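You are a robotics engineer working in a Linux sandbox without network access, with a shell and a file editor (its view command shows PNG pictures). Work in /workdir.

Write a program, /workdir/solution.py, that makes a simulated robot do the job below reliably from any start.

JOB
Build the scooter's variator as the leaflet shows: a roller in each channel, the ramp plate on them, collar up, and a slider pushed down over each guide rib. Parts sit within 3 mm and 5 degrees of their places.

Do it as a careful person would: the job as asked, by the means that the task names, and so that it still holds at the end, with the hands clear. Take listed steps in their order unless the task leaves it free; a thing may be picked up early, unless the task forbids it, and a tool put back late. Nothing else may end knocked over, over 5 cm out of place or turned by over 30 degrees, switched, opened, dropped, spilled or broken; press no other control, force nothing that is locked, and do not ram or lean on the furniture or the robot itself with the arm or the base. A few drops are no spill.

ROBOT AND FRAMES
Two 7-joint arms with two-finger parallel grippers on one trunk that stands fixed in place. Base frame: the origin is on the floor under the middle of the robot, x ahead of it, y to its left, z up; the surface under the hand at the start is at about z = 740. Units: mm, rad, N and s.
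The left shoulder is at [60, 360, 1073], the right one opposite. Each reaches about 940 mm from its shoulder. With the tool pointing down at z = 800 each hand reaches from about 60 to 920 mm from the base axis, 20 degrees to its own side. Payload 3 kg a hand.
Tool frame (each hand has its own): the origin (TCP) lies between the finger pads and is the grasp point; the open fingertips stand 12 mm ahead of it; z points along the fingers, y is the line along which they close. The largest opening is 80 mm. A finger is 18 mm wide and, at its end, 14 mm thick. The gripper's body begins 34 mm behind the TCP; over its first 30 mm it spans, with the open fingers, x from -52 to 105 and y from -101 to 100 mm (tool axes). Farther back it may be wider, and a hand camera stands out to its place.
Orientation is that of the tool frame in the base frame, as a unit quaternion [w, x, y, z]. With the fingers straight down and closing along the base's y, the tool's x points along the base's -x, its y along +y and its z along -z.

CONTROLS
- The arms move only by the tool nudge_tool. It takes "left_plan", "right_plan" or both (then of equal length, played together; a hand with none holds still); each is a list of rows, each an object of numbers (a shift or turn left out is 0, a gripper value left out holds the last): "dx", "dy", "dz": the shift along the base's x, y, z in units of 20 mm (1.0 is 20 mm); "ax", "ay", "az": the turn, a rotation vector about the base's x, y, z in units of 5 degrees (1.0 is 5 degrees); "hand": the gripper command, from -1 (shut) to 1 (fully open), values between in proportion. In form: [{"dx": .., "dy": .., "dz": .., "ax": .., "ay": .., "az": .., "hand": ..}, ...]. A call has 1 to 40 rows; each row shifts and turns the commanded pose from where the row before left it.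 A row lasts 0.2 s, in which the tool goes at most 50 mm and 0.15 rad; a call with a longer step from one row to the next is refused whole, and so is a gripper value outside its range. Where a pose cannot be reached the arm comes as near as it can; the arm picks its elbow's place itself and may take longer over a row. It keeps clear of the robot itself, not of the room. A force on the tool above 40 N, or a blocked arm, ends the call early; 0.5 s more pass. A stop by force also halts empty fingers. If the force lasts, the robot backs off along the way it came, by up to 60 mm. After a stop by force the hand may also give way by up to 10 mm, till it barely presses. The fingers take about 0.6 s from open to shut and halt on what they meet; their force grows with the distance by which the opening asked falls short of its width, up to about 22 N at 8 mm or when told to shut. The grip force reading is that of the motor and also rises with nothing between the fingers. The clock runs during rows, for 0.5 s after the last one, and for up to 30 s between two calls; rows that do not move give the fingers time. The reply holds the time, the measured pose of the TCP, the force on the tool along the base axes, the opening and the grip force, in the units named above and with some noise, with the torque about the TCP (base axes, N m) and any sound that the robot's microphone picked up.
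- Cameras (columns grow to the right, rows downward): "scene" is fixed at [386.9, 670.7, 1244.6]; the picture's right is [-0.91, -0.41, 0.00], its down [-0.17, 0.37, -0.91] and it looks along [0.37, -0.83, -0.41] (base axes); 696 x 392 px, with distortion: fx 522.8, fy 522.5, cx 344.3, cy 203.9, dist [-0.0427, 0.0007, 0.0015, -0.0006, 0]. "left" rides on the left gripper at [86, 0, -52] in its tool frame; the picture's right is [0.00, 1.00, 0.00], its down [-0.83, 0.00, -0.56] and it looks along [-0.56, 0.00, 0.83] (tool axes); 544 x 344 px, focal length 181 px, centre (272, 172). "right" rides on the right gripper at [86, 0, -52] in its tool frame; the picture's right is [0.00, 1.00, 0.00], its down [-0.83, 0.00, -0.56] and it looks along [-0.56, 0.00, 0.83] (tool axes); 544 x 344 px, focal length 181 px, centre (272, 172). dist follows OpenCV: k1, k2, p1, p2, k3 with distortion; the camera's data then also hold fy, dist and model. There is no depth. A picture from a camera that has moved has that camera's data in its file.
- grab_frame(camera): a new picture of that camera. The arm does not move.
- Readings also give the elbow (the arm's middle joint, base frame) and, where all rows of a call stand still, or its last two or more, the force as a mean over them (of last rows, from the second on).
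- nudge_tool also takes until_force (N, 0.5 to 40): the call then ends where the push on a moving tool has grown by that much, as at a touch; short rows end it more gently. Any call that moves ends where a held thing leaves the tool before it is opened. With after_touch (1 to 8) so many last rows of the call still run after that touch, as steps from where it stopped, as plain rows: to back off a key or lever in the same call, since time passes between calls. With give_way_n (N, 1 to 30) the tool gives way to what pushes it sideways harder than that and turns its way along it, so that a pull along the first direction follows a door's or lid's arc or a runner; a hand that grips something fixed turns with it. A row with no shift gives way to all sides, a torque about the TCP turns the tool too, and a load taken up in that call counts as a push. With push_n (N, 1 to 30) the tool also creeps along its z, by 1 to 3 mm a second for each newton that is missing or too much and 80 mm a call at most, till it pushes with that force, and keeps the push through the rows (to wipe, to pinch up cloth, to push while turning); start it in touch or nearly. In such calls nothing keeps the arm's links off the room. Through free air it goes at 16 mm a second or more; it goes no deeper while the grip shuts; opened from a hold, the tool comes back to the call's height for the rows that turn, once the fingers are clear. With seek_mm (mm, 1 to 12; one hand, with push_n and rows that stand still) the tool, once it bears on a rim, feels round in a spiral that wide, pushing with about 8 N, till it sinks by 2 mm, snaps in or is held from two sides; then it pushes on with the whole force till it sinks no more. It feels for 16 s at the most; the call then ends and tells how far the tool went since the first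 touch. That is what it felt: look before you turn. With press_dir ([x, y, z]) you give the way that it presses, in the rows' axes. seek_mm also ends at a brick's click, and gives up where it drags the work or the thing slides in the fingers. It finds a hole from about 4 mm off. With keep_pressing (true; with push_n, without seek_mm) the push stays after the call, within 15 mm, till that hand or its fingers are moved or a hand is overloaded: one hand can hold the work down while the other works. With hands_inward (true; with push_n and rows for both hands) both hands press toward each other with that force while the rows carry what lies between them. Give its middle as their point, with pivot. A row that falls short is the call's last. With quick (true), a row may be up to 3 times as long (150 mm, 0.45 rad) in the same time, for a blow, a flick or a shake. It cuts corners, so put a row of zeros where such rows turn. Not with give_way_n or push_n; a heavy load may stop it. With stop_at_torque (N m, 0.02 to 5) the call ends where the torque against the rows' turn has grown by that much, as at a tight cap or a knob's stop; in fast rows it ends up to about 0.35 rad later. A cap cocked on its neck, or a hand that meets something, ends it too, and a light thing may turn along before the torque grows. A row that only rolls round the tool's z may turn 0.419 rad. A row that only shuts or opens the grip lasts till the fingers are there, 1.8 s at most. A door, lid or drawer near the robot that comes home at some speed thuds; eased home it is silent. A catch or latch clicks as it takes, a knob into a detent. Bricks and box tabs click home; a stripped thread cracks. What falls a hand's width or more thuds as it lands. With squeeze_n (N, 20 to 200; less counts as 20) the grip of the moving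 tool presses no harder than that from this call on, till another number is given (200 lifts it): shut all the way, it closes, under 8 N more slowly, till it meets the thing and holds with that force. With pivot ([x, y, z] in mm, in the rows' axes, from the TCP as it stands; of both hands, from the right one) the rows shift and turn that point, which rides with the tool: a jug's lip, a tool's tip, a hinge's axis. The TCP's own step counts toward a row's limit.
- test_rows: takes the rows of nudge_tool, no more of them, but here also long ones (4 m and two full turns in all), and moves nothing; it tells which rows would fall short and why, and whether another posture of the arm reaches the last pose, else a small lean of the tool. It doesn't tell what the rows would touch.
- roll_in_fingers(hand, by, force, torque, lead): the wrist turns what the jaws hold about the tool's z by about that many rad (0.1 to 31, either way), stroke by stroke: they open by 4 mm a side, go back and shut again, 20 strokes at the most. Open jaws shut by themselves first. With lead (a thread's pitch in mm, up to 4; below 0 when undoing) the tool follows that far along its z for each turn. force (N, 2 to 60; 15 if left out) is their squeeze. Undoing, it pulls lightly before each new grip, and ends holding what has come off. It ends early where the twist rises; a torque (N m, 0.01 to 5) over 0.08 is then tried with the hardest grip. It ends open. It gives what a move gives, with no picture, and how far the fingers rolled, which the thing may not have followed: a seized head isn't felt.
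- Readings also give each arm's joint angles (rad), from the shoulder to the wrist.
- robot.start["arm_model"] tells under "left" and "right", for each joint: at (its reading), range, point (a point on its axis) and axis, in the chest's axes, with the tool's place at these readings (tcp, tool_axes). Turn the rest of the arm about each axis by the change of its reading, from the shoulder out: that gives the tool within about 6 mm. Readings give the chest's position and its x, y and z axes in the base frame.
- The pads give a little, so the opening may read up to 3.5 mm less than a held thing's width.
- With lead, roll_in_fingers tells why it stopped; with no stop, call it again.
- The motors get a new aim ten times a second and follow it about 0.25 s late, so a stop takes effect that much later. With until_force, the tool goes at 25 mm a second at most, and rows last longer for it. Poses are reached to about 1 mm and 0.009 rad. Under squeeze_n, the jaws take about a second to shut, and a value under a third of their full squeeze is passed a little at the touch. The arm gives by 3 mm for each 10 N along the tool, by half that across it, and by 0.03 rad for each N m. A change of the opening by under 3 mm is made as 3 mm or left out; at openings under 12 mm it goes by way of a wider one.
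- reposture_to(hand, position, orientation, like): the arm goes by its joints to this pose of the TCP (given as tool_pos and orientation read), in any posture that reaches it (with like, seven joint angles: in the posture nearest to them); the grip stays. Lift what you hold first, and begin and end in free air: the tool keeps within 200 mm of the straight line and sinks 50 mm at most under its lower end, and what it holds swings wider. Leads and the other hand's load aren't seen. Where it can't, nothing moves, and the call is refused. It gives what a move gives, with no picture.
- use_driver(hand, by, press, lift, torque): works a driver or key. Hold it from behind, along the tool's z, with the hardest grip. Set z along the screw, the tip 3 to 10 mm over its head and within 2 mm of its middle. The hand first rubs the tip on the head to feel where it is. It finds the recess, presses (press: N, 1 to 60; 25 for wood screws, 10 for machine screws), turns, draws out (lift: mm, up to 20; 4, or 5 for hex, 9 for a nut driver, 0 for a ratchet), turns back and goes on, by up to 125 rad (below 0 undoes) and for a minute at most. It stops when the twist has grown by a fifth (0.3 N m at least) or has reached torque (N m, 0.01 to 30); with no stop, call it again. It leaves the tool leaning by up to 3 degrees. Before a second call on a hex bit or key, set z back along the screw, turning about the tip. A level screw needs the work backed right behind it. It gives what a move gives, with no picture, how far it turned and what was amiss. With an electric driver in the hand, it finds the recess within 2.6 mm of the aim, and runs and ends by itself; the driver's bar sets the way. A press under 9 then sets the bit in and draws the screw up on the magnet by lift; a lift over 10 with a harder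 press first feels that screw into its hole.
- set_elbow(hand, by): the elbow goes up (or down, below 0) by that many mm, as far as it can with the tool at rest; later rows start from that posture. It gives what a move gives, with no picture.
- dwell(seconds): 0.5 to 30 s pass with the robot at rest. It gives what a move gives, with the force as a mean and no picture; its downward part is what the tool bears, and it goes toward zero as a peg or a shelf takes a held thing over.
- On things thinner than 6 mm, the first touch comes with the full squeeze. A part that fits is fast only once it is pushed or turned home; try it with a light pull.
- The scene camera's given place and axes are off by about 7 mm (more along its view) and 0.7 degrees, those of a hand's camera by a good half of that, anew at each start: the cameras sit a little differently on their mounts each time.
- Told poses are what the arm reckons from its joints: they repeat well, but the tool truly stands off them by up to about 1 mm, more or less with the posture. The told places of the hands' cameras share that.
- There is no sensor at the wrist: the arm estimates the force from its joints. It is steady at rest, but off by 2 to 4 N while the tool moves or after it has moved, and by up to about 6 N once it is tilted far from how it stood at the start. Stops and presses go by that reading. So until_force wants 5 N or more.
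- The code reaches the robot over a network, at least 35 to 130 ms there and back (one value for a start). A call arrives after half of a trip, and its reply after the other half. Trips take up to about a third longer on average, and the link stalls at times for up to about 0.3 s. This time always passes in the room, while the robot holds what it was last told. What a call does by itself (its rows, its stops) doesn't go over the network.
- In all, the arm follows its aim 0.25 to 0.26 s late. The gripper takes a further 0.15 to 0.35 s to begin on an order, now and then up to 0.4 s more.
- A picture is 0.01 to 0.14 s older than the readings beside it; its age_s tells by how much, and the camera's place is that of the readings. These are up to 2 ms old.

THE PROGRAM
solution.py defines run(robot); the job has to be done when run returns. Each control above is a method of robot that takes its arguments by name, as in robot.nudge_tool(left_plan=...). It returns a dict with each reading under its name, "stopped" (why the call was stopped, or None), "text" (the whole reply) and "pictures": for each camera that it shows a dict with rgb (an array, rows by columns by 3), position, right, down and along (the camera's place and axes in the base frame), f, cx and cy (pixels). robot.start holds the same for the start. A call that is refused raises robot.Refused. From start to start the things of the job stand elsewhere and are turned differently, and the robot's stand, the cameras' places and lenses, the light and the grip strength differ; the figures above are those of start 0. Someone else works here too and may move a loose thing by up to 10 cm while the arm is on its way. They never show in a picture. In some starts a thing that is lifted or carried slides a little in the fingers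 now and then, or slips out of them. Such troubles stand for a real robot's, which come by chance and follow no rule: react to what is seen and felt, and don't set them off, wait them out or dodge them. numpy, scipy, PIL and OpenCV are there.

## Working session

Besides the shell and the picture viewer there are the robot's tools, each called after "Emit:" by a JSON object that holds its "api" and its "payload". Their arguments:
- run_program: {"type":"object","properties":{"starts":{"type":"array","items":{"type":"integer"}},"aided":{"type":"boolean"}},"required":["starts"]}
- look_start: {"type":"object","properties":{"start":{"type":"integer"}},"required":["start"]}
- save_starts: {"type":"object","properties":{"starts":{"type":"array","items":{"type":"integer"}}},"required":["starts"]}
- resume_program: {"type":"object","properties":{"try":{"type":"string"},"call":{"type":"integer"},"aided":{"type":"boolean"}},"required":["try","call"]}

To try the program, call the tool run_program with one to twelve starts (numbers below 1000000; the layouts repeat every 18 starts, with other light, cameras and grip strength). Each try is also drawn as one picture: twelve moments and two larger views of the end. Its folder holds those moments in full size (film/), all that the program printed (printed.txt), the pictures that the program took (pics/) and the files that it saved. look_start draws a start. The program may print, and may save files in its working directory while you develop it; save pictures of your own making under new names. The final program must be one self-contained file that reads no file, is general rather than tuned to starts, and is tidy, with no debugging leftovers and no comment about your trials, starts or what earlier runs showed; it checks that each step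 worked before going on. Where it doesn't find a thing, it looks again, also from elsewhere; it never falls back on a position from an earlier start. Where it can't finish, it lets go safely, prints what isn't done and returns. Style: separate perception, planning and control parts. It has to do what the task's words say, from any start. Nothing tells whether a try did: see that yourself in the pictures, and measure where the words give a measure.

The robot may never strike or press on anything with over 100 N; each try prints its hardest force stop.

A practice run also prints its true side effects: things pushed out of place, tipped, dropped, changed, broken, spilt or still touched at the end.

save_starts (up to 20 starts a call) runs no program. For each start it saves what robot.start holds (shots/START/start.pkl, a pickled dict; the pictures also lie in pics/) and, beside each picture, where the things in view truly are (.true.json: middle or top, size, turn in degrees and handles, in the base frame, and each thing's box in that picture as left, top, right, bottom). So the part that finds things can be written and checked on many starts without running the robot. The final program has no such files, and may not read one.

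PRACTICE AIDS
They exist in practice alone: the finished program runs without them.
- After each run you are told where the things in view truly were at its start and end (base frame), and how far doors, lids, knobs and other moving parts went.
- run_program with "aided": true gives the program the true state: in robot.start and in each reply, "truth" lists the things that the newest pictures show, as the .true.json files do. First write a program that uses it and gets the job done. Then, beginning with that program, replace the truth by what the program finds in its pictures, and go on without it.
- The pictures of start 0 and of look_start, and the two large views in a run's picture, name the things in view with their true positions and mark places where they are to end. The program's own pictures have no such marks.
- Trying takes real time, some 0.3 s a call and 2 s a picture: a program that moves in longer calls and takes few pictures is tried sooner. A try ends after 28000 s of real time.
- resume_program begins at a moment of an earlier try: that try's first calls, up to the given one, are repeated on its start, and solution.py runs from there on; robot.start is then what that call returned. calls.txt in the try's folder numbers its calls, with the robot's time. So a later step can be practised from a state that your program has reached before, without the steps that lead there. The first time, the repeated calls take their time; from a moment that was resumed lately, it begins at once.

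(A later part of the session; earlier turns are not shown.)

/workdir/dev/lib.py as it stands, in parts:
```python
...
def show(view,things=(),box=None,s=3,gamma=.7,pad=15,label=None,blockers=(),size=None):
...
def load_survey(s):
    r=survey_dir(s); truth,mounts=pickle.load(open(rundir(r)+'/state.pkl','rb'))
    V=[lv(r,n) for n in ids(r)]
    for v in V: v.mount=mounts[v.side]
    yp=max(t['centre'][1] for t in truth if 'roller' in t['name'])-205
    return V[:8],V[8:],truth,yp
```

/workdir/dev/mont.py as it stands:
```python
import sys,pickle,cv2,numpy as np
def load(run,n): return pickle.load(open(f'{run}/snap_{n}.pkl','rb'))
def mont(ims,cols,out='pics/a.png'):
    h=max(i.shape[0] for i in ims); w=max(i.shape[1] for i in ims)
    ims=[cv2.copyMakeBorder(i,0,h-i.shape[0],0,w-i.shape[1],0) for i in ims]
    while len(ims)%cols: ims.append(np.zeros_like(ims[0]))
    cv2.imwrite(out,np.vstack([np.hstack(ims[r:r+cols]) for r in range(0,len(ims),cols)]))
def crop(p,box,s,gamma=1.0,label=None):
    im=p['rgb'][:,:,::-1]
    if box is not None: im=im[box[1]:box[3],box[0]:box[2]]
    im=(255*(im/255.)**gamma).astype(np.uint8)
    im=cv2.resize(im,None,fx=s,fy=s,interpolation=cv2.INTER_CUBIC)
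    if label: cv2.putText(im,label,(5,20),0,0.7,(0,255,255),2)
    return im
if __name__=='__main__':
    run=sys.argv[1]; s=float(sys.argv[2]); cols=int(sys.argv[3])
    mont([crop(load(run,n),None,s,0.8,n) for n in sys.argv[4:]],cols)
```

```bash
cd /workdir; cat src/50_planning.py src/55_routes.py src/70_control.py
```

```text
# --------------------------------------------------------------------------------------
# Planning: reach and clearance
# --------------------------------------------------------------------------------------

SHOULDERS = {"left": np.array([60.0, 360, 1073]), "right": np.array([60.0, -360, 1073])}
TWIST_MIDDLE, TWIST_RANGE = {"left": -45.0, "right": 45.0}, 152.0
FLANGE_BACK, WRIST_OFFSET, WRIST_REACH, REACH_MARGIN = 207.0, 88.0, 719.4, 8.0
FINGERTIP, FINGER_PLAY = 12.0, 6.0


def tool_pose(position, roll, lean=0.0):
    """Roll is the heading that the camera looks toward; a lean above 0 lowers the camera's side."""
    return shift(*position) @ turn("z", roll) @ turn("y", -lean) @ np.diag([-1.0, 1, -1, 1])


def lean_of(tools):
    return np.degrees(np.arctan2(-tools[..., 2, 0], -tools[..., 2, 2]))


def flange_of(tools):
    return tools[..., :3, 3] - FLANGE_BACK * tools[..., :3, 2]


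def heading_to(side, points):
    ahead = points - SHOULDERS[side]
    return np.degrees(np.arctan2(ahead[..., 1], ahead[..., 0]))


def twist_of(side, tools):
    """How far the last joint is from the middle of its range."""
    roll = np.degrees(np.arctan2(-tools[..., 0, 1], tools[..., 1, 1]))
    return wrapped(roll - heading_to(side, flange_of(tools)) - TWIST_MIDDLE[side])


def spare_reach(side, tools):
    ahead = flange_of(tools) - SHOULDERS[side]
    depth = np.sum(ahead * tools[..., :3, 2], -1)
    across = np.linalg.norm(ahead - depth[..., None] * tools[..., :3, 2], axis=-1)
    return WRIST_REACH - np.hypot(depth, across - WRIST_OFFSET)


def posture_cost(side, tools):
    """How awkward these tool poses are for an arm; infinite where it cannot take them."""
    spare, twist = spare_reach(side, tools), np.abs(twist_of(side, tools))
    cost = np.maximum(0, 30 - spare) / 30 + np.maximum(0, twist - 120) / 30
    return np.where((spare > REACH_MARGIN) & (twist < TWIST_RANGE), cost, np.inf)


def skin_points(corners, spacing):
    """Points spread over the hull of these corners."""
    points = []
    for a, b, c in corners[ConvexHull(corners).simplices]:
        count = int(2 * np.linalg.norm([b - a, c - a, c - b], axis=1).max() / spacing) + 1
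        u, v = np.nonzero(np.add.outer(np.arange(count + 1), np.arange(count + 1)) <= count)
        points.append(a + np.outer(u / count, b - a) + np.outer(v / count, c - a))
    points = np.vstack([corners, *points])
    return points[np.unique(np.round(points / spacing), axis=0, return_index=True)[1]]


def hand_body_points():
    """The palm with its cable box, the camera with its bracket, and the wrist, in the tool frame."""
    solids = ([box_corners((-18, 18), (-101, 101), [-34]), box_corners((-26, 26), (-103, 103), [-50]),
               box_corners((-33, 33), (-104, 104), [-100])],
              [box_corners((-52, -20), (-17, 17), (-39, -75))],
              [box_corners((77, 91), (-16, 16), [-39]), box_corners((20, 105), (-16, 16), (-62, -80))],
              [ring_points(50, -100), ring_points(62, -150), ring_points(62, -200)])
    return np.vstack([skin_points(np.vstack(solid), spacing) for solid, spacing in zip(solids, (9, 7, 7, 30))])


@functools.lru_cache(None)
def finger_points(narrowest, widest):
    """What the fingers sweep between two openings: their tips, and the rest of them."""
    inner, outer = narrowest / 2, widest / 2
    tip = skin_points(np.vstack([box_corners((-8.8, 8.8), (inner, outer + 14.6), (-6, 9.5)),
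                                 box_corners((-6, 6), (inner, outer + 14.6), [FINGERTIP])]), 2.0)
    rest = skin_points(np.vstack([box_corners((-9, 9), (inner + 8, outer + 15.5), [-6]),
                                  box_corners((-10.5, 10.5), (inner + 11, outer + 25.5), (-23, -34))]), 5.0)
    return tuple(np.vstack([points, points * [1, -1, 1]]) for points in (tip, rest))


HAND_BODY = hand_body_points()


class Terrain:
    """The height of everything that stands about, on a grid of 1 mm."""

    CORNER, CELLS = np.array([250.0, -800.0]), (1000, 1600)

    def __init__(self, things, beneath=None):
        self.heights = np.zeros(self.CELLS, np.float32) if beneath is None else beneath.heights.copy()
        self.widened = {}
        for shape, pose in things:
            for corners, planes in zip(shape.corners, shape.planes):
                self._stamp(apply(pose, corners), planes @ inverse(pose))

    def _stamp(self, corners, planes):
        low = np.clip(np.floor(corners[:, :2].min(0) - self.CORNER), 0, self.CELLS).astype(int)
        high = np.clip(np.ceil(corners[:, :2].max(0) - self.CORNER) + 1, 0, self.CELLS).astype(int)
        x, y = np.ix_(*(np.arange(a, b) + c for a, b, c in zip(low, high, self.CORNER)))
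        top = np.full((x.size, y.size), corners[:, 2].max())
        bottom = np.full(top.shape, corners[:, 2].min())
        for a, b, c, d in planes:
            level = (0.3 * np.hypot(a, b) - d - a * x - b * y) / (c if abs(c) > 1e-6 else 1e-6)
            if c > -1e-6:
                top = np.minimum(top, level)
            else:
                bottom = np.maximum(bottom, level)
        patch = self.heights[low[0]:high[0], low[1]:high[1]]
        np.maximum(patch, np.where(top >= bottom, top, 0), out=patch)

    def height(self, points, radius=0):
        """The greatest height within that radius of each point."""
        if radius not in self.widened:
            disc = cv2.getStructuringElement(cv2.MORPH_ELLIPSE, (2 * radius + 1,) * 2)
            self.widened[radius] = cv2.dilate(self.heights, disc)
        i, j = (np.clip(np.rint(points[..., k] - self.CORNER[k]), 0, self.CELLS[k] - 1).astype(int)
                for k in (0, 1))
        return self.widened[radius][i, j]

    def room_under(self, poses, points, radius):
        """How far these points, placed at each of the poses, are above the terrain."""
        rooms = [np.zeros(0)]
        for first in range(0, len(poses), 200):
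            some = poses[first:first + 200]
            places = points @ np.swapaxes(some[:, :3, :3], 1, 2) + some[:, None, :3, 3]
            rooms.append((places[..., 2] - self.height(places, radius)).min(1))
        return np.concatenate(rooms)

    def room_for_hand(self, tools, narrowest, widest, radius=1):
        """How far the hand could go down from each pose, with that much room beside the fingertips."""
        tips, fingers = finger_points(round(narrowest), round(widest))
        room = self.room_under(tools, HAND_BODY, radius + 5) - 3
        for points, more in ((fingers, 2), (tips, 0)):
            open_ones = room > -40
            room[open_ones] = np.minimum(room[open_ones], self.room_under(tools[open_ones], points, radius + more))
        return room


def crossing(side, start, end):
    """Tool poses from start to end that keep the wrist in reach and its last joint in range."""
    ends = np.array([start, end])
    flanges, twists, leans = flange_of(ends), twist_of(side, ends), lean_of(ends)
    count = int(max(np.linalg.norm(flanges[1] - flanges[0]) / 30, apart(start[:3, 3], end[:3, 3]) / 30,
                    abs(twists[1] - twists[0]) / 7, abs(leans[1] - leans[0]) / 7)) + 1
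    poses = []
    for share in np.linspace(0, 1, count + 1)[1:-1]:
        mix = np.array([1 - share, share])
        flange = mix @ flanges
        pose = tool_pose(flange, heading_to(side, flange) + TWIST_MIDDLE[side] + mix @ twists, mix @ leans)
        pose = pose @ shift(z=FLANGE_BACK)
        pose[2, 3] = mix @ ends[:, 2, 3]
        poses.append(pose)
    return np.array([start, *poses, end])


def plan_path(side, start, end, terrain, gaps, load=None, margin=10.0):
    """Up, across and down again, no higher than the hand and the points of its load need."""
    poses = crossing(side, start, end)
    dense = np.concatenate([poses] + [shift(*(share * (b - a)[:3, 3])) @ a[None]
                                      for a, b in zip(poses, poses[1:]) for share in (0.33, 0.67)])
    room = terrain.room_for_hand(dense, min(gaps), max(gaps), radius=8)
    if load is not None:
        room = np.minimum(room, terrain.room_under(dense, load, 8))
    if room.min() >= margin:
        return [poses[1:]]
    level = (dense[:, 2, 3] + margin - room)[room < margin].max()
    poses[:, 2, 3] = np.maximum(poses[:, 2, 3], level)
    return [poses[:1], poses[1:], end[None]]


def plan_looks(target, terrain, things, sides, gap, heights=(75, 95, 125, 165), baseline=70.0):
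    """An arm and two tool poses, side by side, from which its camera sees the target closely."""
    tools, costs = [], []
    for roll, lean, height, ahead in itertools.product(range(0, 360, 20), (0, -15, -30, 12), heights, (0.45, 0.9)):
        if ahead < 0.5 or lean > -20:
            camera = shift(*target) @ turn("z", roll) @ shift(-height * ahead, 0, height)
            tool = tool_pose(camera[:3, 3], roll, lean) @ shift(*-NOMINAL_MOUNT[:3, 3])
            tools.append([tool @ shift(y=s * baseline / 2) for s in (-1, 1)])
            costs.append(height * np.hypot(1, ahead) / 30 + abs(lean) / 30)
    tools = np.array(tools)
    room = terrain.room_for_hand(tools.reshape(-1, 4, 4), gap, gap, radius=6).reshape(-1, 2).min(1)
    costs = np.where(room > 8, costs, np.inf)
    options = [(cost + extra + posture_cost(side, pair).sum() + abs(twist_of(side, pair[0]) + TWIST_MIDDLE[side]) / 150,
                side, pair)
               for side, extra in sides.items() for cost, pair in zip(costs, tools) if np.isfinite(cost)]
    around = target + ring_points(9, -3, 6)
    for cost, side, pair in sorted(options, key=lambda option: option[0]):
        if not np.isfinite(cost):
            break
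        eyes = (pair @ NOMINAL_MOUNT)[:, :3, 3]
        if not any(shape.blocks(apply(inverse(pose), around), apply(inverse(pose), eye)).any()
                   for shape, pose in things for eye in eyes):
            return side, pair
    raise Setback("no place to look from")


# --------------------------------------------------------------------------------------
# Planning: grasps, and the routes that take a part to its seat
# --------------------------------------------------------------------------------------

@dataclass
class Grasps:
    """Ways to hold a part at one width."""
    width: float
    tools: np.ndarray       # the tool's poses in the part's frame
    costs: np.ndarray


def pad_cover(tool, face):
    """The area of a face, given as points of 1 mm2 each, that lies under the pad."""
    x, _, z = apply(inverse(tool), face).T
    return np.sum((np.abs(x) < 8.5) & (z < FINGERTIP - 0.3) & (z > -6) & (np.abs(x) + z < 17.7))


def grasps_across(width, frame, face, angles, depths, offsets=(0,), least=40):
    """Grasps that close along the y of frame, turned about it; face is what the pads press on, in that frame."""
    tools, costs = [], []
    for angle, depth, offset in itertools.product(angles, depths, offsets):
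        tool = turn("y", angle) @ tool_pose((offset, 0, FINGERTIP - depth), 0)
        cover = pad_cover(tool, face)
        if cover >= least:
            tools += [frame @ tool, frame @ tool @ turn("z", 180)]
            costs += [150 / cover + abs(offset) / 10] * 2
    return Grasps(width, np.array(tools), np.array(costs))


def face_points(half_width, half_height, centre=0.0, round_off=False):
    x, z = np.meshgrid(np.arange(0.5 - half_width, half_width), np.arange(0.5 - half_height, half_height))
    points = np.stack([x, 0 * x, z + centre], -1).reshape(-1, 3)
    return points[np.hypot(x, z).ravel() < half_width] if round_off else points


def joined(groups):
    return Grasps(groups[0].width, np.concatenate([g.tools for g in groups]), np.concatenate([g.costs for g in groups]))


AROUND = np.arange(0, 360, 7.5)
GRASPS = {
    "roller": [grasps_across(ROLLER_LENGTH, np.eye(4), face_points(8.5, 8.5, round_off=True), [0],
                             (-4, -3, -2, -1, 1), (0, -3, 3, -5, 5, -6.5, 6.5), least=30),
               grasps_across(2 * ROLLER_RADIUS, turn("z", 90), face_points(7, 3), AROUND, (3, 6))],
    "plate": [joined([grasps_across(2 * COLLAR_RADIUS, shift(z=9.5) @ turn("z", heading), face_points(5, 5),
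                                    np.arange(-24, 25, 6), (1, 3.5)) for heading in range(0, 180, 15)])],
    "slider": [grasps_across(17, shift(z=4.25), face_points(6, 4), AROUND, (0.5, 2, 3.2, 5.5, 8)),
               grasps_across(12, shift(z=4.25) @ turn("z", 90), face_points(8.5, 4), AROUND, (0.5, 3, 5.5, 8))]}

# The turns that leave a part looking the same.
ROLLER_TURNS = np.array([turn("z", end) @ turn("y", a) for end in (0, 180) for a in range(0, 360, 5)])
LIKENESSES = {"roller": ROLLER_TURNS, "plate": np.array([turn("z", a) for a in (0, 120, 240)]),
              "slider": np.eye(4)[None]}


@dataclass
class Leg:
    """One carry: which arm takes the part how, and where it puts it."""
    side: str
    width: float
    grasp: np.ndarray           # the tool in the part's frame
    likeness: np.ndarray        # the turn of the part, where it lies, that the grasp refers to
    target: np.ndarray          # the part's pose when it is let go
    cost: float


class Access:
    """What each grasp of a part at one pose costs each arm."""

    def __init__(self, kind, pose, terrain, wanted=None, least_room=0.8):
        self.kind, self.pose = kind, pose
        self.costs, self.likenesses = {}, {}
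        for number, grasps in enumerate(GRASPS[kind]):
            tools = (pose @ LIKENESSES[kind])[:, None] @ grasps.tools[None]
            lean = np.abs(lean_of(tools))
            usable = (np.abs(tools[..., 2, 1]) < 0.1) & (lean < 53)
            if wanted is not None:
                usable &= wanted[number]
            postures = {side: posture_cost(side, tools[usable]) for side in SIDES}
            in_reach = np.isfinite(np.minimum(*postures.values()))
            shared = np.full(len(in_reach), np.inf)
            shared[in_reach] = self._crowding(tools[usable][in_reach], grasps.width, terrain, least_room)
            for side in SIDES:
                costs = np.full(usable.shape, np.inf)
                costs[usable] = postures[side] + shared + lean[usable] / 30 + (lean[usable] / 25) ** 2
                self.costs[side, number], self.likenesses[side, number] = costs.min(0), costs.argmin(0)

    @staticmethod
    def _crowding(tools, width, terrain, least_room):
        room = terrain.room_for_hand(tools, width, width + FINGER_PLAY)
        costs = np.where(room > least_room, np.maximum(0, 2 - room) / 2, np.inf)
        free = np.isfinite(costs)
        costs[free] += 1.0 * (terrain.room_for_hand(tools[free], width, width + FINGER_PLAY, 3) < least_room)
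        return costs

    def usable(self):
        return [np.isfinite(np.minimum(self.costs["left", n], self.costs["right", n]))
                for n in range(len(GRASPS[self.kind]))]

    def leg_to(self, other):
        """The best carry from here to the other pose, or None."""
        best = None
        for (side, number), costs in self.costs.items():
            grasps = GRASPS[self.kind][number]
            total = costs + other.costs[side, number] + grasps.costs
            i = total.argmin()
            if np.isfinite(total[i]) and (best is None or total[i] < best.cost):
                turns = LIKENESSES[self.kind]
                best = Leg(side, grasps.width, grasps.tools[i], turns[self.likenesses[side, number][i]],
                           other.pose @ turns[other.likenesses[side, number][i]], float(total[i]))
        return best


# --------------------------------------------------------------------------------------
# Control
# --------------------------------------------------------------------------------------

ROW_KEYS, MOST_ROWS, ROW_TURN = ("dx", "dy", "dz", "ax", "ay", "az"), 40, 0.14


class Arm:
    """One arm with its gripper and its camera."""

    def __init__(self, robot, side):
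        self.robot, self.side, self.readings = robot, side, robot.start
        self.aim, self.mount = self.pose, NOMINAL_MOUNT

    @property
    def pose(self):
        w, x, y, z = self.readings[f"{self.side}_orientation"]
        pose = shift(*self.readings[f"{self.side}_tool_pos"])
        pose[:3, :3] = Rotation.from_quat([x, y, z, w]).as_matrix()
        return pose

    @property
    def gap(self):
        return self.readings[f"{self.side}_finger_gap"]

    @property
    def force(self):
        return np.array(self.readings[f"{self.side}_ft_force"])

    def rows_through(self, poses, step):
        rows, last = [], self.aim
        for pose in poses:
            slide, spin = pose[:3, 3] - last[:3, 3], rotation_between(last, pose)
            count = int(max(np.linalg.norm(slide) / step, np.linalg.norm(spin) / ROW_TURN)) + 1
            rows += [dict(zip(ROW_KEYS, np.r_[slide / 20, np.degrees(spin) / 5] / count)) for _ in range(count)]
            last = pose
        return rows

    def play(self, rows, **options):
        """Plays the rows, and tells why they were stopped if they were."""
        for first in range(0, len(rows), MOST_ROWS):
            self.readings = self.robot.nudge_tool(**{f"{self.side}_plan": rows[first:first + MOST_ROWS]}, **options)
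            if self.readings["stopped"]:
                self.aim = self.pose
                return self.readings["stopped"]
        return None

    def move(self, *poses, step=35.0, **options):
        rows = self.rows_through(poses, step) + [{}]
        self.aim = poses[-1]
        return self.play(rows, **options)

    def follow(self, stretches):
        """Goes through free air along stretches of poses, halting at the end of each."""
        rows = []
        for poses in stretches:
            rows += self.rows_through(poses, 35.0) + [{}]
            self.aim = poses[-1]
        goal = self.aim
        stopped = self.play(rows)
        if stopped or np.linalg.norm((self.pose - goal)[:3, 3]) > 4:
            self.aim = self.pose
            raise Setback(f"the {self.side} arm did not get there ({stopped or 'out of reach'})")

    def rise(self, height, step=6.0, **options):
        return self.move(shift(z=height) @ self.aim, step=step, **options)

    def settle_at(self, goal, tolerance):
        """Comes to the goal, and hunts about it till it is that exact along the closing line."""
        bias = np.zeros(3)
        for wander in (0, 0, 0.6, -0.6, 0.3, -0.9, 0.9, -0.3):
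            self.move(shift(*(bias + wander * unit(goal[:3, 0] * [1, 1, 0]))) @ goal, step=6.0)
            miss = (goal - self.pose)[:3, 3]
            if abs(miss @ goal[:3, 1]) <= tolerance and np.linalg.norm(miss) < 1.3:
                return
            bias += 0.6 * miss

    def open_to(self, gap):
        self.play([{"hand": gap / 40 - 1}, {}, {}])

    def shut(self):
        self.play([{"hand": -1.0}, {}, {}])

    def look(self):
        self.readings = self.robot.dwell(seconds=0.5)
        picture = self.robot.grab_frame(camera=self.side)["pictures"][self.side]
        axes = np.eye(4)
        axes[:3, :3] = Rotation.from_matrix(np.transpose([picture[k] for k in ("right", "down", "along")])).as_matrix()
        return View(picture, moved_to(axes @ inverse(NOMINAL_MOUNT), self.pose[:3, 3]), self.gap, self.mount)
```

```bash
cd /workdir; cat dev/hook.py dev/lib.py dev/v.py dev/e7.py dev/e8.py
```

```text
# ---- development only ----
import pickle, time, re
def desc(T):
    return np.round(T[:3,3],1).tolist(),np.round(Rotation.from_matrix(T[:3,:3]).as_euler('ZYX',degrees=True),1).tolist()
class Spy:
    def __init__(s, robot):
        s._r = robot; s.start = robot.start; s.Refused = robot.Refused; s.n = 0; s.log = open('trace.txt', 'w'); s.truth = {}
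    def __getattr__(s, name):
        f = getattr(s._r, name)
        def call(**kw):
            r = f(**kw); s.n += 1
            if name in ('nudge_tool',):
                for side in SIDES:
                    if side + '_plan' in kw:
                        rows = kw[side + '_plan']
                        d = [round(20 * sum(q.get(k, 0) for q in rows), 1) for k in ('dx', 'dy', 'dz')]
                        hand = [round((q['hand'] + 1) * 40, 1) for q in rows if 'hand' in q]
                        extra = [l for l in r['text'].split('\n') if not re.match(r'(time|left|right|chest)[ _:]', l)]
                        s.log.write(f"  #{s.n} t{r['time']} {side[0]} n{len(rows)} d{[float(x) for x in d]} {hand or ''} { {k: v for k, v in kw.items() if 'plan' not in k} or ''} -> {r[side + '_tool_pos']} F{r[side + '_ft_force']} gap {r[side + '_finger_gap']} {r[side + '_finger_force']} {r['stopped'] or ''} {extra or ''}\n")
            if name == 'test_rows': s.log.write(f"  #{s.n} test {r['text'][:200]}\n")
            if r.get('truth') and name == 'grab_frame': s.truth = r['truth']
            s.log.flush()
            return r
        return call
SPY = [None]
def note(*a):
    SPY[0].log.write(' '.join(str(x) for x in a) + '\n'); SPY[0].log.flush()
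_look = Arm.look
def _spy_look(self):
    v = _look(self)
    n = SPY[0].n
    pickle.dump(dict(png=cv2.imencode('.png', v.rgb)[1], f=v.focal, cx=v.centre[0], cy=v.centre[1], tool=v.tool, gap=v.gap, mount=v.mount, side=self.side, truth=SPY[0].truth), open(f'view_{n:03d}.pkl', 'wb'))
    note(f'  #{n} look', self.side, np.round(v.tool[:3,3],1), 'roll %.0f lean %.0f' % (yaw_of(v.tool @ turn('y',180)), lean_of(v.tool)), 'F', self.force, 'gap', self.gap)
    return v
Arm.look = _spy_look
import glob,pickle,os,sys,json
_src=''.join(open(f).read() for f in sorted(glob.glob('/workdir/src/[0-8]*.py')))
open('/tmp/_all.py','w').write(_src)
exec(compile(_src,'/tmp/_all.py','exec'))
from mont import mont
def oldview(run,n,mount=None):
    p=pickle.load(open(f'/workdir/runs/{run}/snap_{n}.pkl','rb'))
    C=np.eye(4); C[:3,:3]=Rotation.from_matrix(np.stack([p['right'],p['down'],p['along']],1)).as_matrix()
    T=moved_to(C@inverse(NOMINAL_MOUNT),p['pose'][0])
    return View(p,T,p['gap'],NOMINAL_MOUNT if mount is None else mount)
def show(view,things=(),box=None,s=3,gamma=.7,pad=15,label=None,blockers=(),size=None):
    pts=[seen_edges(view,sh,po,blockers if sh is not view.fingers else None)[1] for sh,po in things]
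    al=np.vstack(pts) if pts else np.zeros((0,2))
    if box is None: box=np.r_[np.maximum(al.min(0)-pad,0),al.max(0)+pad].astype(int) if len(al) else [0,0,544,344]
    box=np.array(box)
    im=view.rgb[box[1]:box[3],box[0]:box[2],::-1]
    if size: s=size/max(im.shape[:2])
    im=cv2.resize((255*(im/255.)**gamma).astype(np.uint8),None,fx=s,fy=s,interpolation=cv2.INTER_CUBIC)
    for a in al: cv2.circle(im,tuple(((a-box[:2])*s).astype(int)),1,(0,0,255),-1)
    if label: cv2.putText(im,str(label),(3,14),0,0.5,(0,255,255),1)
    return im
def ortho(view,c,half,s,gamma=0.7,U=(0,-1,0),V=(-1,0,0),grid=5):
    n=int(2*half*s); g=(np.arange(n)+.5)/s-half
    X=np.array(c,float)+g[None,:,None]*np.array(U)+g[:,None,None]*np.array(V)
    im=sample(view.rgb[:,:,::-1].copy(),view.project(X),cv2.INTER_CUBIC)
    im=(255*(im/255.)**gamma).astype(np.uint8)
    for a in np.arange(-(half//grid)*grid,half+1,grid):
        for b in np.arange(-(half//grid)*grid,half+1,grid):
            cv2.circle(im,(int((a+half)*s),int((b+half)*s)),1,(0,0,255),-1)
    return im
def desc(T):
    return np.round(T[:3,3],2).tolist(),np.round(Rotation.from_matrix(T[:3,:3]).as_euler('ZYX',degrees=True),1).tolist()
def rundir(r):
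    a=str(r).split('_')
    return glob.glob(f'/workdir/runs/{int(a[0]):03d}_start'+(a[1] if len(a)>1 else '*'))[0]
def lv(r,n,mount=None):
    p=pickle.load(open(f'{rundir(r)}/view_{int(n):03d}.pkl','rb'))
    p['rgb']=cv2.imdecode(p['png'],1)
    v=View(p,p['tool'],p['gap'],p['mount'] if mount is None else mount); v.side=p['side']; v.truth=p['truth']; v.n=int(n)
    return v
def ids(r): return sorted(int(f[-7:-4]) if f[-8]=='_' else int(f[-8:-4]) for f in glob.glob(f'{rundir(r)}/view_*.pkl'))
def survey_dir(s): return f"{10 if s in (5,8) else 11 if s<10 else 12}_{s}"
def load_survey(s):
    r=survey_dir(s); truth,mounts=pickle.load(open(rundir(r)+'/state.pkl','rb'))
    V=[lv(r,n) for n in ids(r)]
    for v in V: v.mount=mounts[v.side]
    yp=max(t['centre'][1] for t in truth if 'roller' in t['name'])-205
    return V[:8],V[8:],truth,yp
from lib import *
r=sys.argv[1]; box=eval(sys.argv[2]); s=float(sys.argv[3]); cols=int(sys.argv[4])
mont([show(lv(r,n),[],box,s,label=n,gamma=.8) for n in sys.argv[5:]],cols,'/workdir/pics/a.png')
BENCH=Shape(10); BENCH.add_solid(box_corners((545,1300),(-900,900),(700,740)))
LEAF=Shape(10); LEAF.add_solid(np.vstack([box_corners((935,1200),(-500,500),[740]),box_corners((1130,1200),(-500,500),[1010])]))
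SH={'roller':ROLLER,'plate':PLATE,'slider':SLIDER}
def run(robot):
    robot=SPY[0]=Spy(robot)
    arms={s:Arm(robot,s) for s in SIDES}
    yp=-50
    P=shift(769,yp,754)@turn('z',180)
    R=[shift(x,yp+y,768)@turn('z',90) for x in (719,799) for y in (95,150,205)]
    plate=shift(804,yp-165,764)@turn('z',100)
    S=[shift(762,84,762.5)@turn('z',179),shift(860,-117,762.5)@turn('z',4),shift(620,-4,762.5)@turn('z',-111)]
    ground=Terrain([(BENCH,np.eye(4)),(LEAF,np.eye(4)),(BOARD,shift(744,yp,754)@turn('z',90))]+[(CRADLE,r) for r in R])
    loose=[('roller',r) for r in R]+[('plate',plate)]+[('slider',s) for s in S]
    seated=[]
    def things(wo=None): return [(PULLEY,P)]+[(sh,P@q) for sh,q in seated]+[(SH[k],p) for k,p in loose if p is not wo]
    def travel(arm,goal,load=None):
        for o in arms.values():
            if o is not arm and o.pose[0,3]>460: travel0(o,tool_pose((450,330*(1 if o.side=='left' else -1),1000),0))
        travel0(arm,goal,load)
    def travel0(arm,goal,load=None):
        arm.follow(plan_path(arm.side,arm.aim,goal,Terrain(things(),ground),[arm.gap],load))
    for s,a in arms.items():
        a.open_to(40); V=[]
        sg=1 if s=='left' else -1
        for p,r in (((650,sg*150+yp,900),0),((700,sg*60+yp,860),-30*sg),((680,sg*100+yp,840),-60*sg)):
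            travel(a,tool_pose(p,r)); V.append(a.look())
        a.mount,sup=calibrate_mount(V); note('mount',desc(inverse(NOMINAL_MOUNT)@a.mount),sup)
        for v in V: v.mount=a.mount
        f=fit_shape(PULLEY,P,V,(3,3,3,FIXED,FIXED,3)); note('pulley',desc(f.pose),f.support); P=f.pose
    def pick(kind,pose,leg,seat_freedom):
        arm=arms[leg.side]; T=pose@leg.likeness@leg.grasp
        travel(arm,shift(z=25)@T); arm.open_to(leg.width+FINGER_PLAY)
        v=arm.look()
        f=fit_shape(SH[kind],pose,[v],(3,3,.3,FIXED,FIXED,4),(5,4,3,2,1.5,1.5),things(pose)); note('found',kind,desc(f.pose),round(f.support,2))
        T=f.pose@leg.likeness@leg.grasp
        arm.move(shift(z=12)@T,step=6); arm.settle_at(shift(z=12)@T,.5)
        arm.rise(-12,step=3,until_force=8)
        arm.shut()
        held=inverse(arm.pose)@f.pose@leg.likeness
        note('held',desc(held),'planned',desc(inverse(leg.grasp)))
        h=inverse(leg.grasp); h[[0,2],3]=held[[0,2],3]
        loose[:]=[x for x in loose if x[1] is not pose]
        arm.rise(30,step=6)
        v=arm.look(); f=fit_shape(SH[kind],v.tool@h,[v],(2,2,.3,3,3,3),frame=v.tool); note('in hand',desc(inverse(v.tool)@f.pose),round(f.support,2))
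        return arm,h
    free=list(range(6))
    for ri,si in ((3,2),(4,1),(5,5),(2,0),(1,3),(0,4)):
        pose=R[ri]; ter=Terrain(things(pose),ground); rel=ROLLER_SEATS[si]@shift(1.2,0,6)
        leg=Access('roller',pose,ter).leg_to(Access('roller',P@rel,ter))
        note('== roller',ri,si,leg and (leg.side,leg.cost,desc(leg.grasp)))
        if leg is None: continue
        rel=inverse(P)@leg.target
        arm,h=pick('roller',pose,leg,None)
        travel(arm,shift(z=25)@P@rel@inverse(h),apply(h,ROLLER.corners[0]))
        for up in (5,5):
            v=arm.look()
            f=fit_shape(PULLEY,P,[v],(2,2,2,FIXED,FIXED,3),blockers=things()[1:]+[(ROLLER,v.tool@h)]); P=f.pose; note('pulley',desc(P),round(f.support,2))
            g=fit_shape(ROLLER,v.tool@h,[v],(2,2,.3,3,3,3),frame=v.tool); note('in hand',desc(inverse(v.tool)@g.pose),round(g.support,2))
            arm.settle_at(shift(z=up)@P@rel@inverse(h),.25)
        arm.rise(-5,step=1)
        note('miss',np.round((inverse(P@rel@inverse(h))@arm.pose)[:3,3],2))
        arm.open_to(20); arm.rise(30)
        v=arm.look()
        g=fit_shape(ROLLER,P@ROLLER_SEATS[si],[v],(2,2,2,3,3,3),blockers=things()); note('seated',desc(inverse(P@ROLLER_SEATS[si])@g.pose),round(g.support,2))
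        seated.append((ROLLER,ROLLER_SEATS[si]))
    pickle.dump(dict(P=P,mounts={s:a.mount for s,a in arms.items()}),open('state.pkl','wb'))
    note('== plate')
    ter=Terrain(things(plate),ground); rel=shift(z=PLATE_SEAT)
    leg=Access('plate',plate,ter).leg_to(Access('plate',P@rel,ter)); note(leg.side,leg.cost,desc(leg.grasp))
    rel=inverse(P)@leg.target
    arm,h=pick('plate',plate,leg,None)
    travel(arm,shift(z=45)@P@rel@inverse(h),apply(h,ring_points(45,0)))
    v=arm.look()
    f=fit_shape(PULLEY,P,[v],(2,2,2,FIXED,FIXED,3),blockers=things()[1:]+[(PLATE,v.tool@h)]); P=f.pose; note('pulley',desc(P),round(f.support,2))
    g=fit_shape(PLATE,v.tool@h,[v],(2,2,.3,3,3,3),frame=v.tool); note('in hand',desc(inverse(v.tool)@g.pose),round(g.support,2))
    arm.settle_at(shift(z=17)@P@rel@inverse(h),.4); arm.look()
    arm.rise(-13,step=2,until_force=8)
    arm.rise(-8,step=.7,until_force=6)
    note('miss',np.round((inverse(P@rel@inverse(h))@arm.pose)[:3,3],2))
    arm.look()
    arm.open_to(40); arm.rise(30); v=arm.look()
    g=fit_shape(PLATE,P@rel,[v],(2,2,2,3,3,3),blockers=things()[:1]); note('seated',desc(inverse(P)@g.pose),round(g.support,2))
    seated.append((PLATE,inverse(P)@g.pose))
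    for pose,si in ((S[2],0),(S[0],2),(S[1],1)):
        ter=Terrain(things(pose),ground); rel=SLIDER_SEATS[si]
        leg=Access('slider',pose,ter).leg_to(Access('slider',P@shift(z=1)@rel,ter))
        note('== slider',si,leg and (leg.side,leg.cost,desc(leg.grasp)))
        if leg is None: continue
        arm,h=pick('slider',pose,leg,None)
        travel(arm,shift(z=40)@P@rel@inverse(h),apply(h,np.vstack(SLIDER.corners)))
        v=arm.look()
        f=fit_shape(PULLEY,P,[v],(2,2,2,FIXED,FIXED,3),blockers=things()[1:]+[(SLIDER,v.tool@h)]); P=f.pose; note('pulley',desc(P),round(f.support,2))
        arm.settle_at(shift(z=22)@P@rel@shift(-2.5)@inverse(h),.4); arm.look()
        arm.rise(-11,step=1.5,until_force=8)
        arm.move(P@rel@shift(2.2)@inverse(P@rel)@arm.aim,step=1)
        arm.look()
        for i in range(8):
            arm.rise(-2,step=1)
            note('miss',np.round((inverse(P@rel)@arm.pose@h)[:3,3],2))
        arm.look()
        arm.open_to(25); arm.rise(30); v=arm.look()
        g=fit_shape(SLIDER,P@rel,[v],(2,2,2,3,3,3),blockers=things()); note('seated',desc(inverse(P@rel)@g.pose),round(g.support,2))
        seated.append((SLIDER,rel))
    travel(arm,tool_pose((450,330*(1 if arm.side=='left' else -1),1000),0))
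BENCH=Shape(10); BENCH.add_solid(box_corners((545,1300),(-900,900),(700,740)))
LEAF=Shape(10); LEAF.add_solid(np.vstack([box_corners((935,1200),(-500,500),[740]),box_corners((1130,1200),(-500,500),[1010])]))
def run(robot):
    robot=SPY[0]=Spy(robot)
    arms={s:Arm(robot,s) for s in SIDES}
    truth={}
    def learn(tr):
        for t in tr: truth[(t['name'],round(t['centre'][0]/5),round(t['centre'][1]/5))]=t
    learn(robot.start['truth'])
    yp=max(t['centre'][1] for t in truth.values() if 'roller' in t['name'])-205
    P=shift(769,yp,754)@turn('z',180)
    R=[shift(x,yp+y,768)@turn('z',90) for x in (719,799) for y in (95,150,205)]
    things=[(PULLEY,P),(PLATE,shift(804,yp-165,764))]+[(ROLLER,r) for r in R]
    ter=Terrain([(BENCH,np.eye(4)),(LEAF,np.eye(4)),(BOARD,shift(744,yp,754)@turn('z',90))]+things)
    def travel(arm,goal):
        for o in arms.values():
            if o is not arm and o.pose[0,3]>460: o.follow(plan_path(o.side,o.aim,tool_pose((440,300*(1 if o.side=='left' else -1),1060),0),ter,[o.gap]))
        arm.follow(plan_path(arm.side,arm.aim,goal,ter,[arm.gap]))
    def at(side,eye,roll,lean):
        travel(arms[side],tool_pose(eye,roll,lean)@shift(*-NOMINAL_MOUNT[:3,3])); v=arms[side].look(); learn(robot.truth); return v
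    V={s:[] for s in SIDES}
    V['left'].append(at('left',(600,170,1060),0,-15))
    V['right'].append(at('right',(600,-170,1060),0,-15))
    for side in ('right','left'):
        for x,roll,lean in ((634,0,-20),(830,180,-25)):
            for y in (-190,0,190):
                if (yp+y>=0)==(side=='left'): V[side].append(at(side,(x,yp+y,950),roll,lean))
    for s,a in arms.items():
        a.mount,sup=calibrate_mount(V[s]); note('mount',s,desc(inverse(NOMINAL_MOUNT)@a.mount),sup)
    S=[t for t in truth.values() if 'slider' in t['name']]
    ter=Terrain([(SLIDER,shift(*t['centre'])) for t in S],ter)
    for t in S:
        side,pair=plan_looks(np.array(t['centre']),ter,things,{'left':0,'right':0},80)
        note('slider',t)
        for p in pair:
            travel(arms[side],p); arms[side].look()
    pickle.dump((list(truth.values()),{s:a.mount for s,a in arms.items()}),open('state.pkl','wb'))
```

View /workdir/start0/pics/000_scene.png

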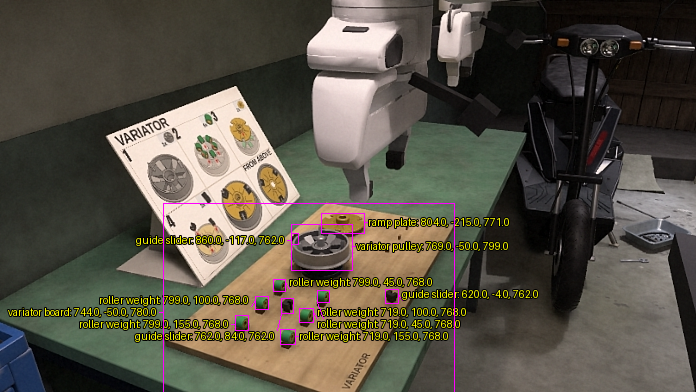

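```bash
cd /workdir; ls pics runs; cat dev/t5.py dev/t7.py; cd dev; python -c "
from lib import *
V,C,t,yp=load_survey(0)
for x in t: print(x)
mont([show(v,[],None,1.0,gamma=.9) for v in V],3,'../pics/a.png')
"
```

```text
pics:
a.png
m0.png
m1.png

runs:
002_start0
003_start0
004_start0
005_start0
006_start0
007_start0
008_start0
009_start5
009_start8
010_start5
010_start8
011_start0
011_start1
011_start2
011_start3
011_start4
011_start6
011_start7
011_start9
012_start10
012_start11
012_start12
012_start13
012_start14
012_start15
012_start16
012_start17
from lib import *
import time
ims=[]
for s in map(int,sys.argv[1:]):
    V,C,truth,yp=load_survey(s)
    B=shift(744,yp,754)@turn('z',90)
    t=time.time()
    o=Overview(V,B,(744,yp),(280,420))
    th=[(PULLEY,shift(769,yp,754)@turn('z',180)),(PLATE,shift(804,yp-165,764)@turn('z',100))]
    loc=apply(inverse(B),np.dstack([o.places,0*o.places[...,0]]))
    floor=np.where((np.abs(loc[...,0])<270)&(np.abs(loc[...,1])<150),754,740)
    a=np.dstack([o.vote(is_grey,799),o.vote(is_green,floor+12,th),o.vote(is_gold,767)])
    b=np.dstack([o.vote(is_white,740),o.vote(is_bench,740,[(BOARD,B)]),o.vote(is_wood,754)])
    c=np.dstack([o.vote(lambda l:ramp(o.darkness(l),.25,.6)*(1-is_green(l))*ramp(l[...,1],-.05,.12),floor+9,th),o.vote(lambda l:ramp(o.darkness(l),.1,.5),floor+4,th),o.vote(lambda l:ramp(o.darkness(l),.25,.6),floor+9,th)])
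    print(time.time()-t)
    ims+=[np.uint8(255*np.clip(x,0,1))[::-1,::-1] for x in (a,b,c)]
mont(ims,3,'../pics/a.png')
from lib import *
import time
rng=np.random.default_rng(0); ims=[]
def restof(T): return int(np.argmin([np.linalg.norm(T[2,:3]-r[2,:3]) for r in SLIDER_RESTS]))
for s in range(18):
    V,C,truth,yp=load_survey(s)
    B=shift(744,yp,754)@turn('z',90)
    S=[t for t in truth if 'slider' in t['name']][:3]
    for i,t in enumerate(S):
        views=C[2*i:2*i+2]; c=np.array(t['centre'])+rng.uniform(-3,3,3); floor=754 if t['centre'][2]>755 else 740
        t0=time.time()
        H=[shift(c[0],c[1],floor)@turn('z',a)@r for r in SLIDER_RESTS for a in range(0,360,10)]
        F=search_shape(SLIDER,H,views,5,(2,2,1,FIXED,FIXED,6),[(BOARD,B)],finalists=16); f=F[0]
        other=[g for g in F if np.degrees(np.linalg.norm(rotation_between(f.pose,g.pose)))>20]
        rank=0
        print(s,i,'rest',restof(f.pose),np.round(f.pose[:3,3]-t['centre'],1),'yaw %.1f'%wrapped(yaw_of(f.pose)-t['yaw']),'tilt',t['tilt'],'sup %.2f merit %.0f'%(f.support,f.merit),'| 2nd',('%.0f %.2f rest %d'%(other[0].merit,other[0].support,restof(other[0].pose)) if other else None),'%.1fs'%(time.time()-t0))
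        if t['tilt'] or f.support<.6: ims+=[show(v,[(SLIDER,f.pose)],size=250,label=f'{s}/{i}',blockers=[(BOARD,B)]) for v in views]
mont(ims,6,'../pics/a.png')
{'name': 'roller weight', 'centre': [799.0, 155.0, 768.0], 'size': [18.0, 18.0, 14.0], 'yaw': -90.0, 'tilt': 90, 'foot_top_z': [759.0, 777.0]}
{'name': 'roller weight', 'centre': [799.0, 100.0, 768.0], 'size': [18.0, 18.0, 14.0], 'yaw': -90.0, 'tilt': 90, 'foot_top_z': [759.0, 777.0]}
{'name': 'roller weight', 'centre': [799.0, 45.0, 768.0], 'size': [18.0, 18.0, 14.0], 'yaw': -90.0, 'tilt': 90, 'foot_top_z': [759.0, 777.0]}
{'name': 'roller weight', 'centre': [719.0, 155.0, 768.0], 'size': [18.0, 18.0, 14.0], 'yaw': -90.0, 'tilt': 90, 'foot_top_z': [759.0, 777.0]}
{'name': 'roller weight', 'centre': [719.0, 100.0, 768.0], 'size': [18.0, 18.0, 14.0], 'yaw': -90.0, 'tilt': 90, 'foot_top_z': [759.0, 777.0]}
{'name': 'roller weight', 'centre': [719.0, 45.0, 768.0], 'size': [18.0, 18.0, 14.0], 'yaw': -90.0, 'tilt': 90, 'foot_top_z': [759.0, 777.0]}
{'name': 'ramp plate', 'centre': [804.0, -215.0, 771.0], 'size': [90.0, 89.0, 15.0], 'yaw': -50.0, 'tilt': 0, 'foot_top_z': [764.0, 779.0]}
{'name': 'guide slider', 'centre': [762.0, 84.0, 762.0], 'size': [12.0, 17.0, 17.0], 'yaw': 179.0, 'tilt': 0, 'foot_top_z': [754.0, 771.0]}
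{'name': 'guide slider', 'centre': [860.0, -117.0, 762.0], 'size': [12.0, 17.0, 17.0], 'yaw': 4.0, 'tilt': 0, 'foot_top_z': [754.0, 771.0]}
{'name': 'guide slider', 'centre': [620.0, -4.0, 762.0], 'size': [12.0, 17.0, 17.0], 'yaw': -111.0, 'tilt': 0, 'foot_top_z': [754.0, 771.0]}
{'name': 'variator pulley', 'centre': [769.0, -50.0, 799.0], 'size': [108.0, 108.0, 45.0], 'yaw': -90.0, 'tilt': 0, 'foot_top_z': [776.0, 821.0]}
{'name': 'variator board', 'centre': [744.0, -50.0, 780.0], 'size': [540.0, 300.0, 80.0], 'yaw': -90.0, 'tilt': 0, 'foot_top_z': [740.0, 820.0]}
{'name': 'variator leaflet', 'centre': [1055.0, -129.0, 873.0], 'size': [420.0, 193.0, 265.0], 'yaw': -85.0, 'tilt': 0, 'foot_top_z': [740.0, 1005.0]}
```

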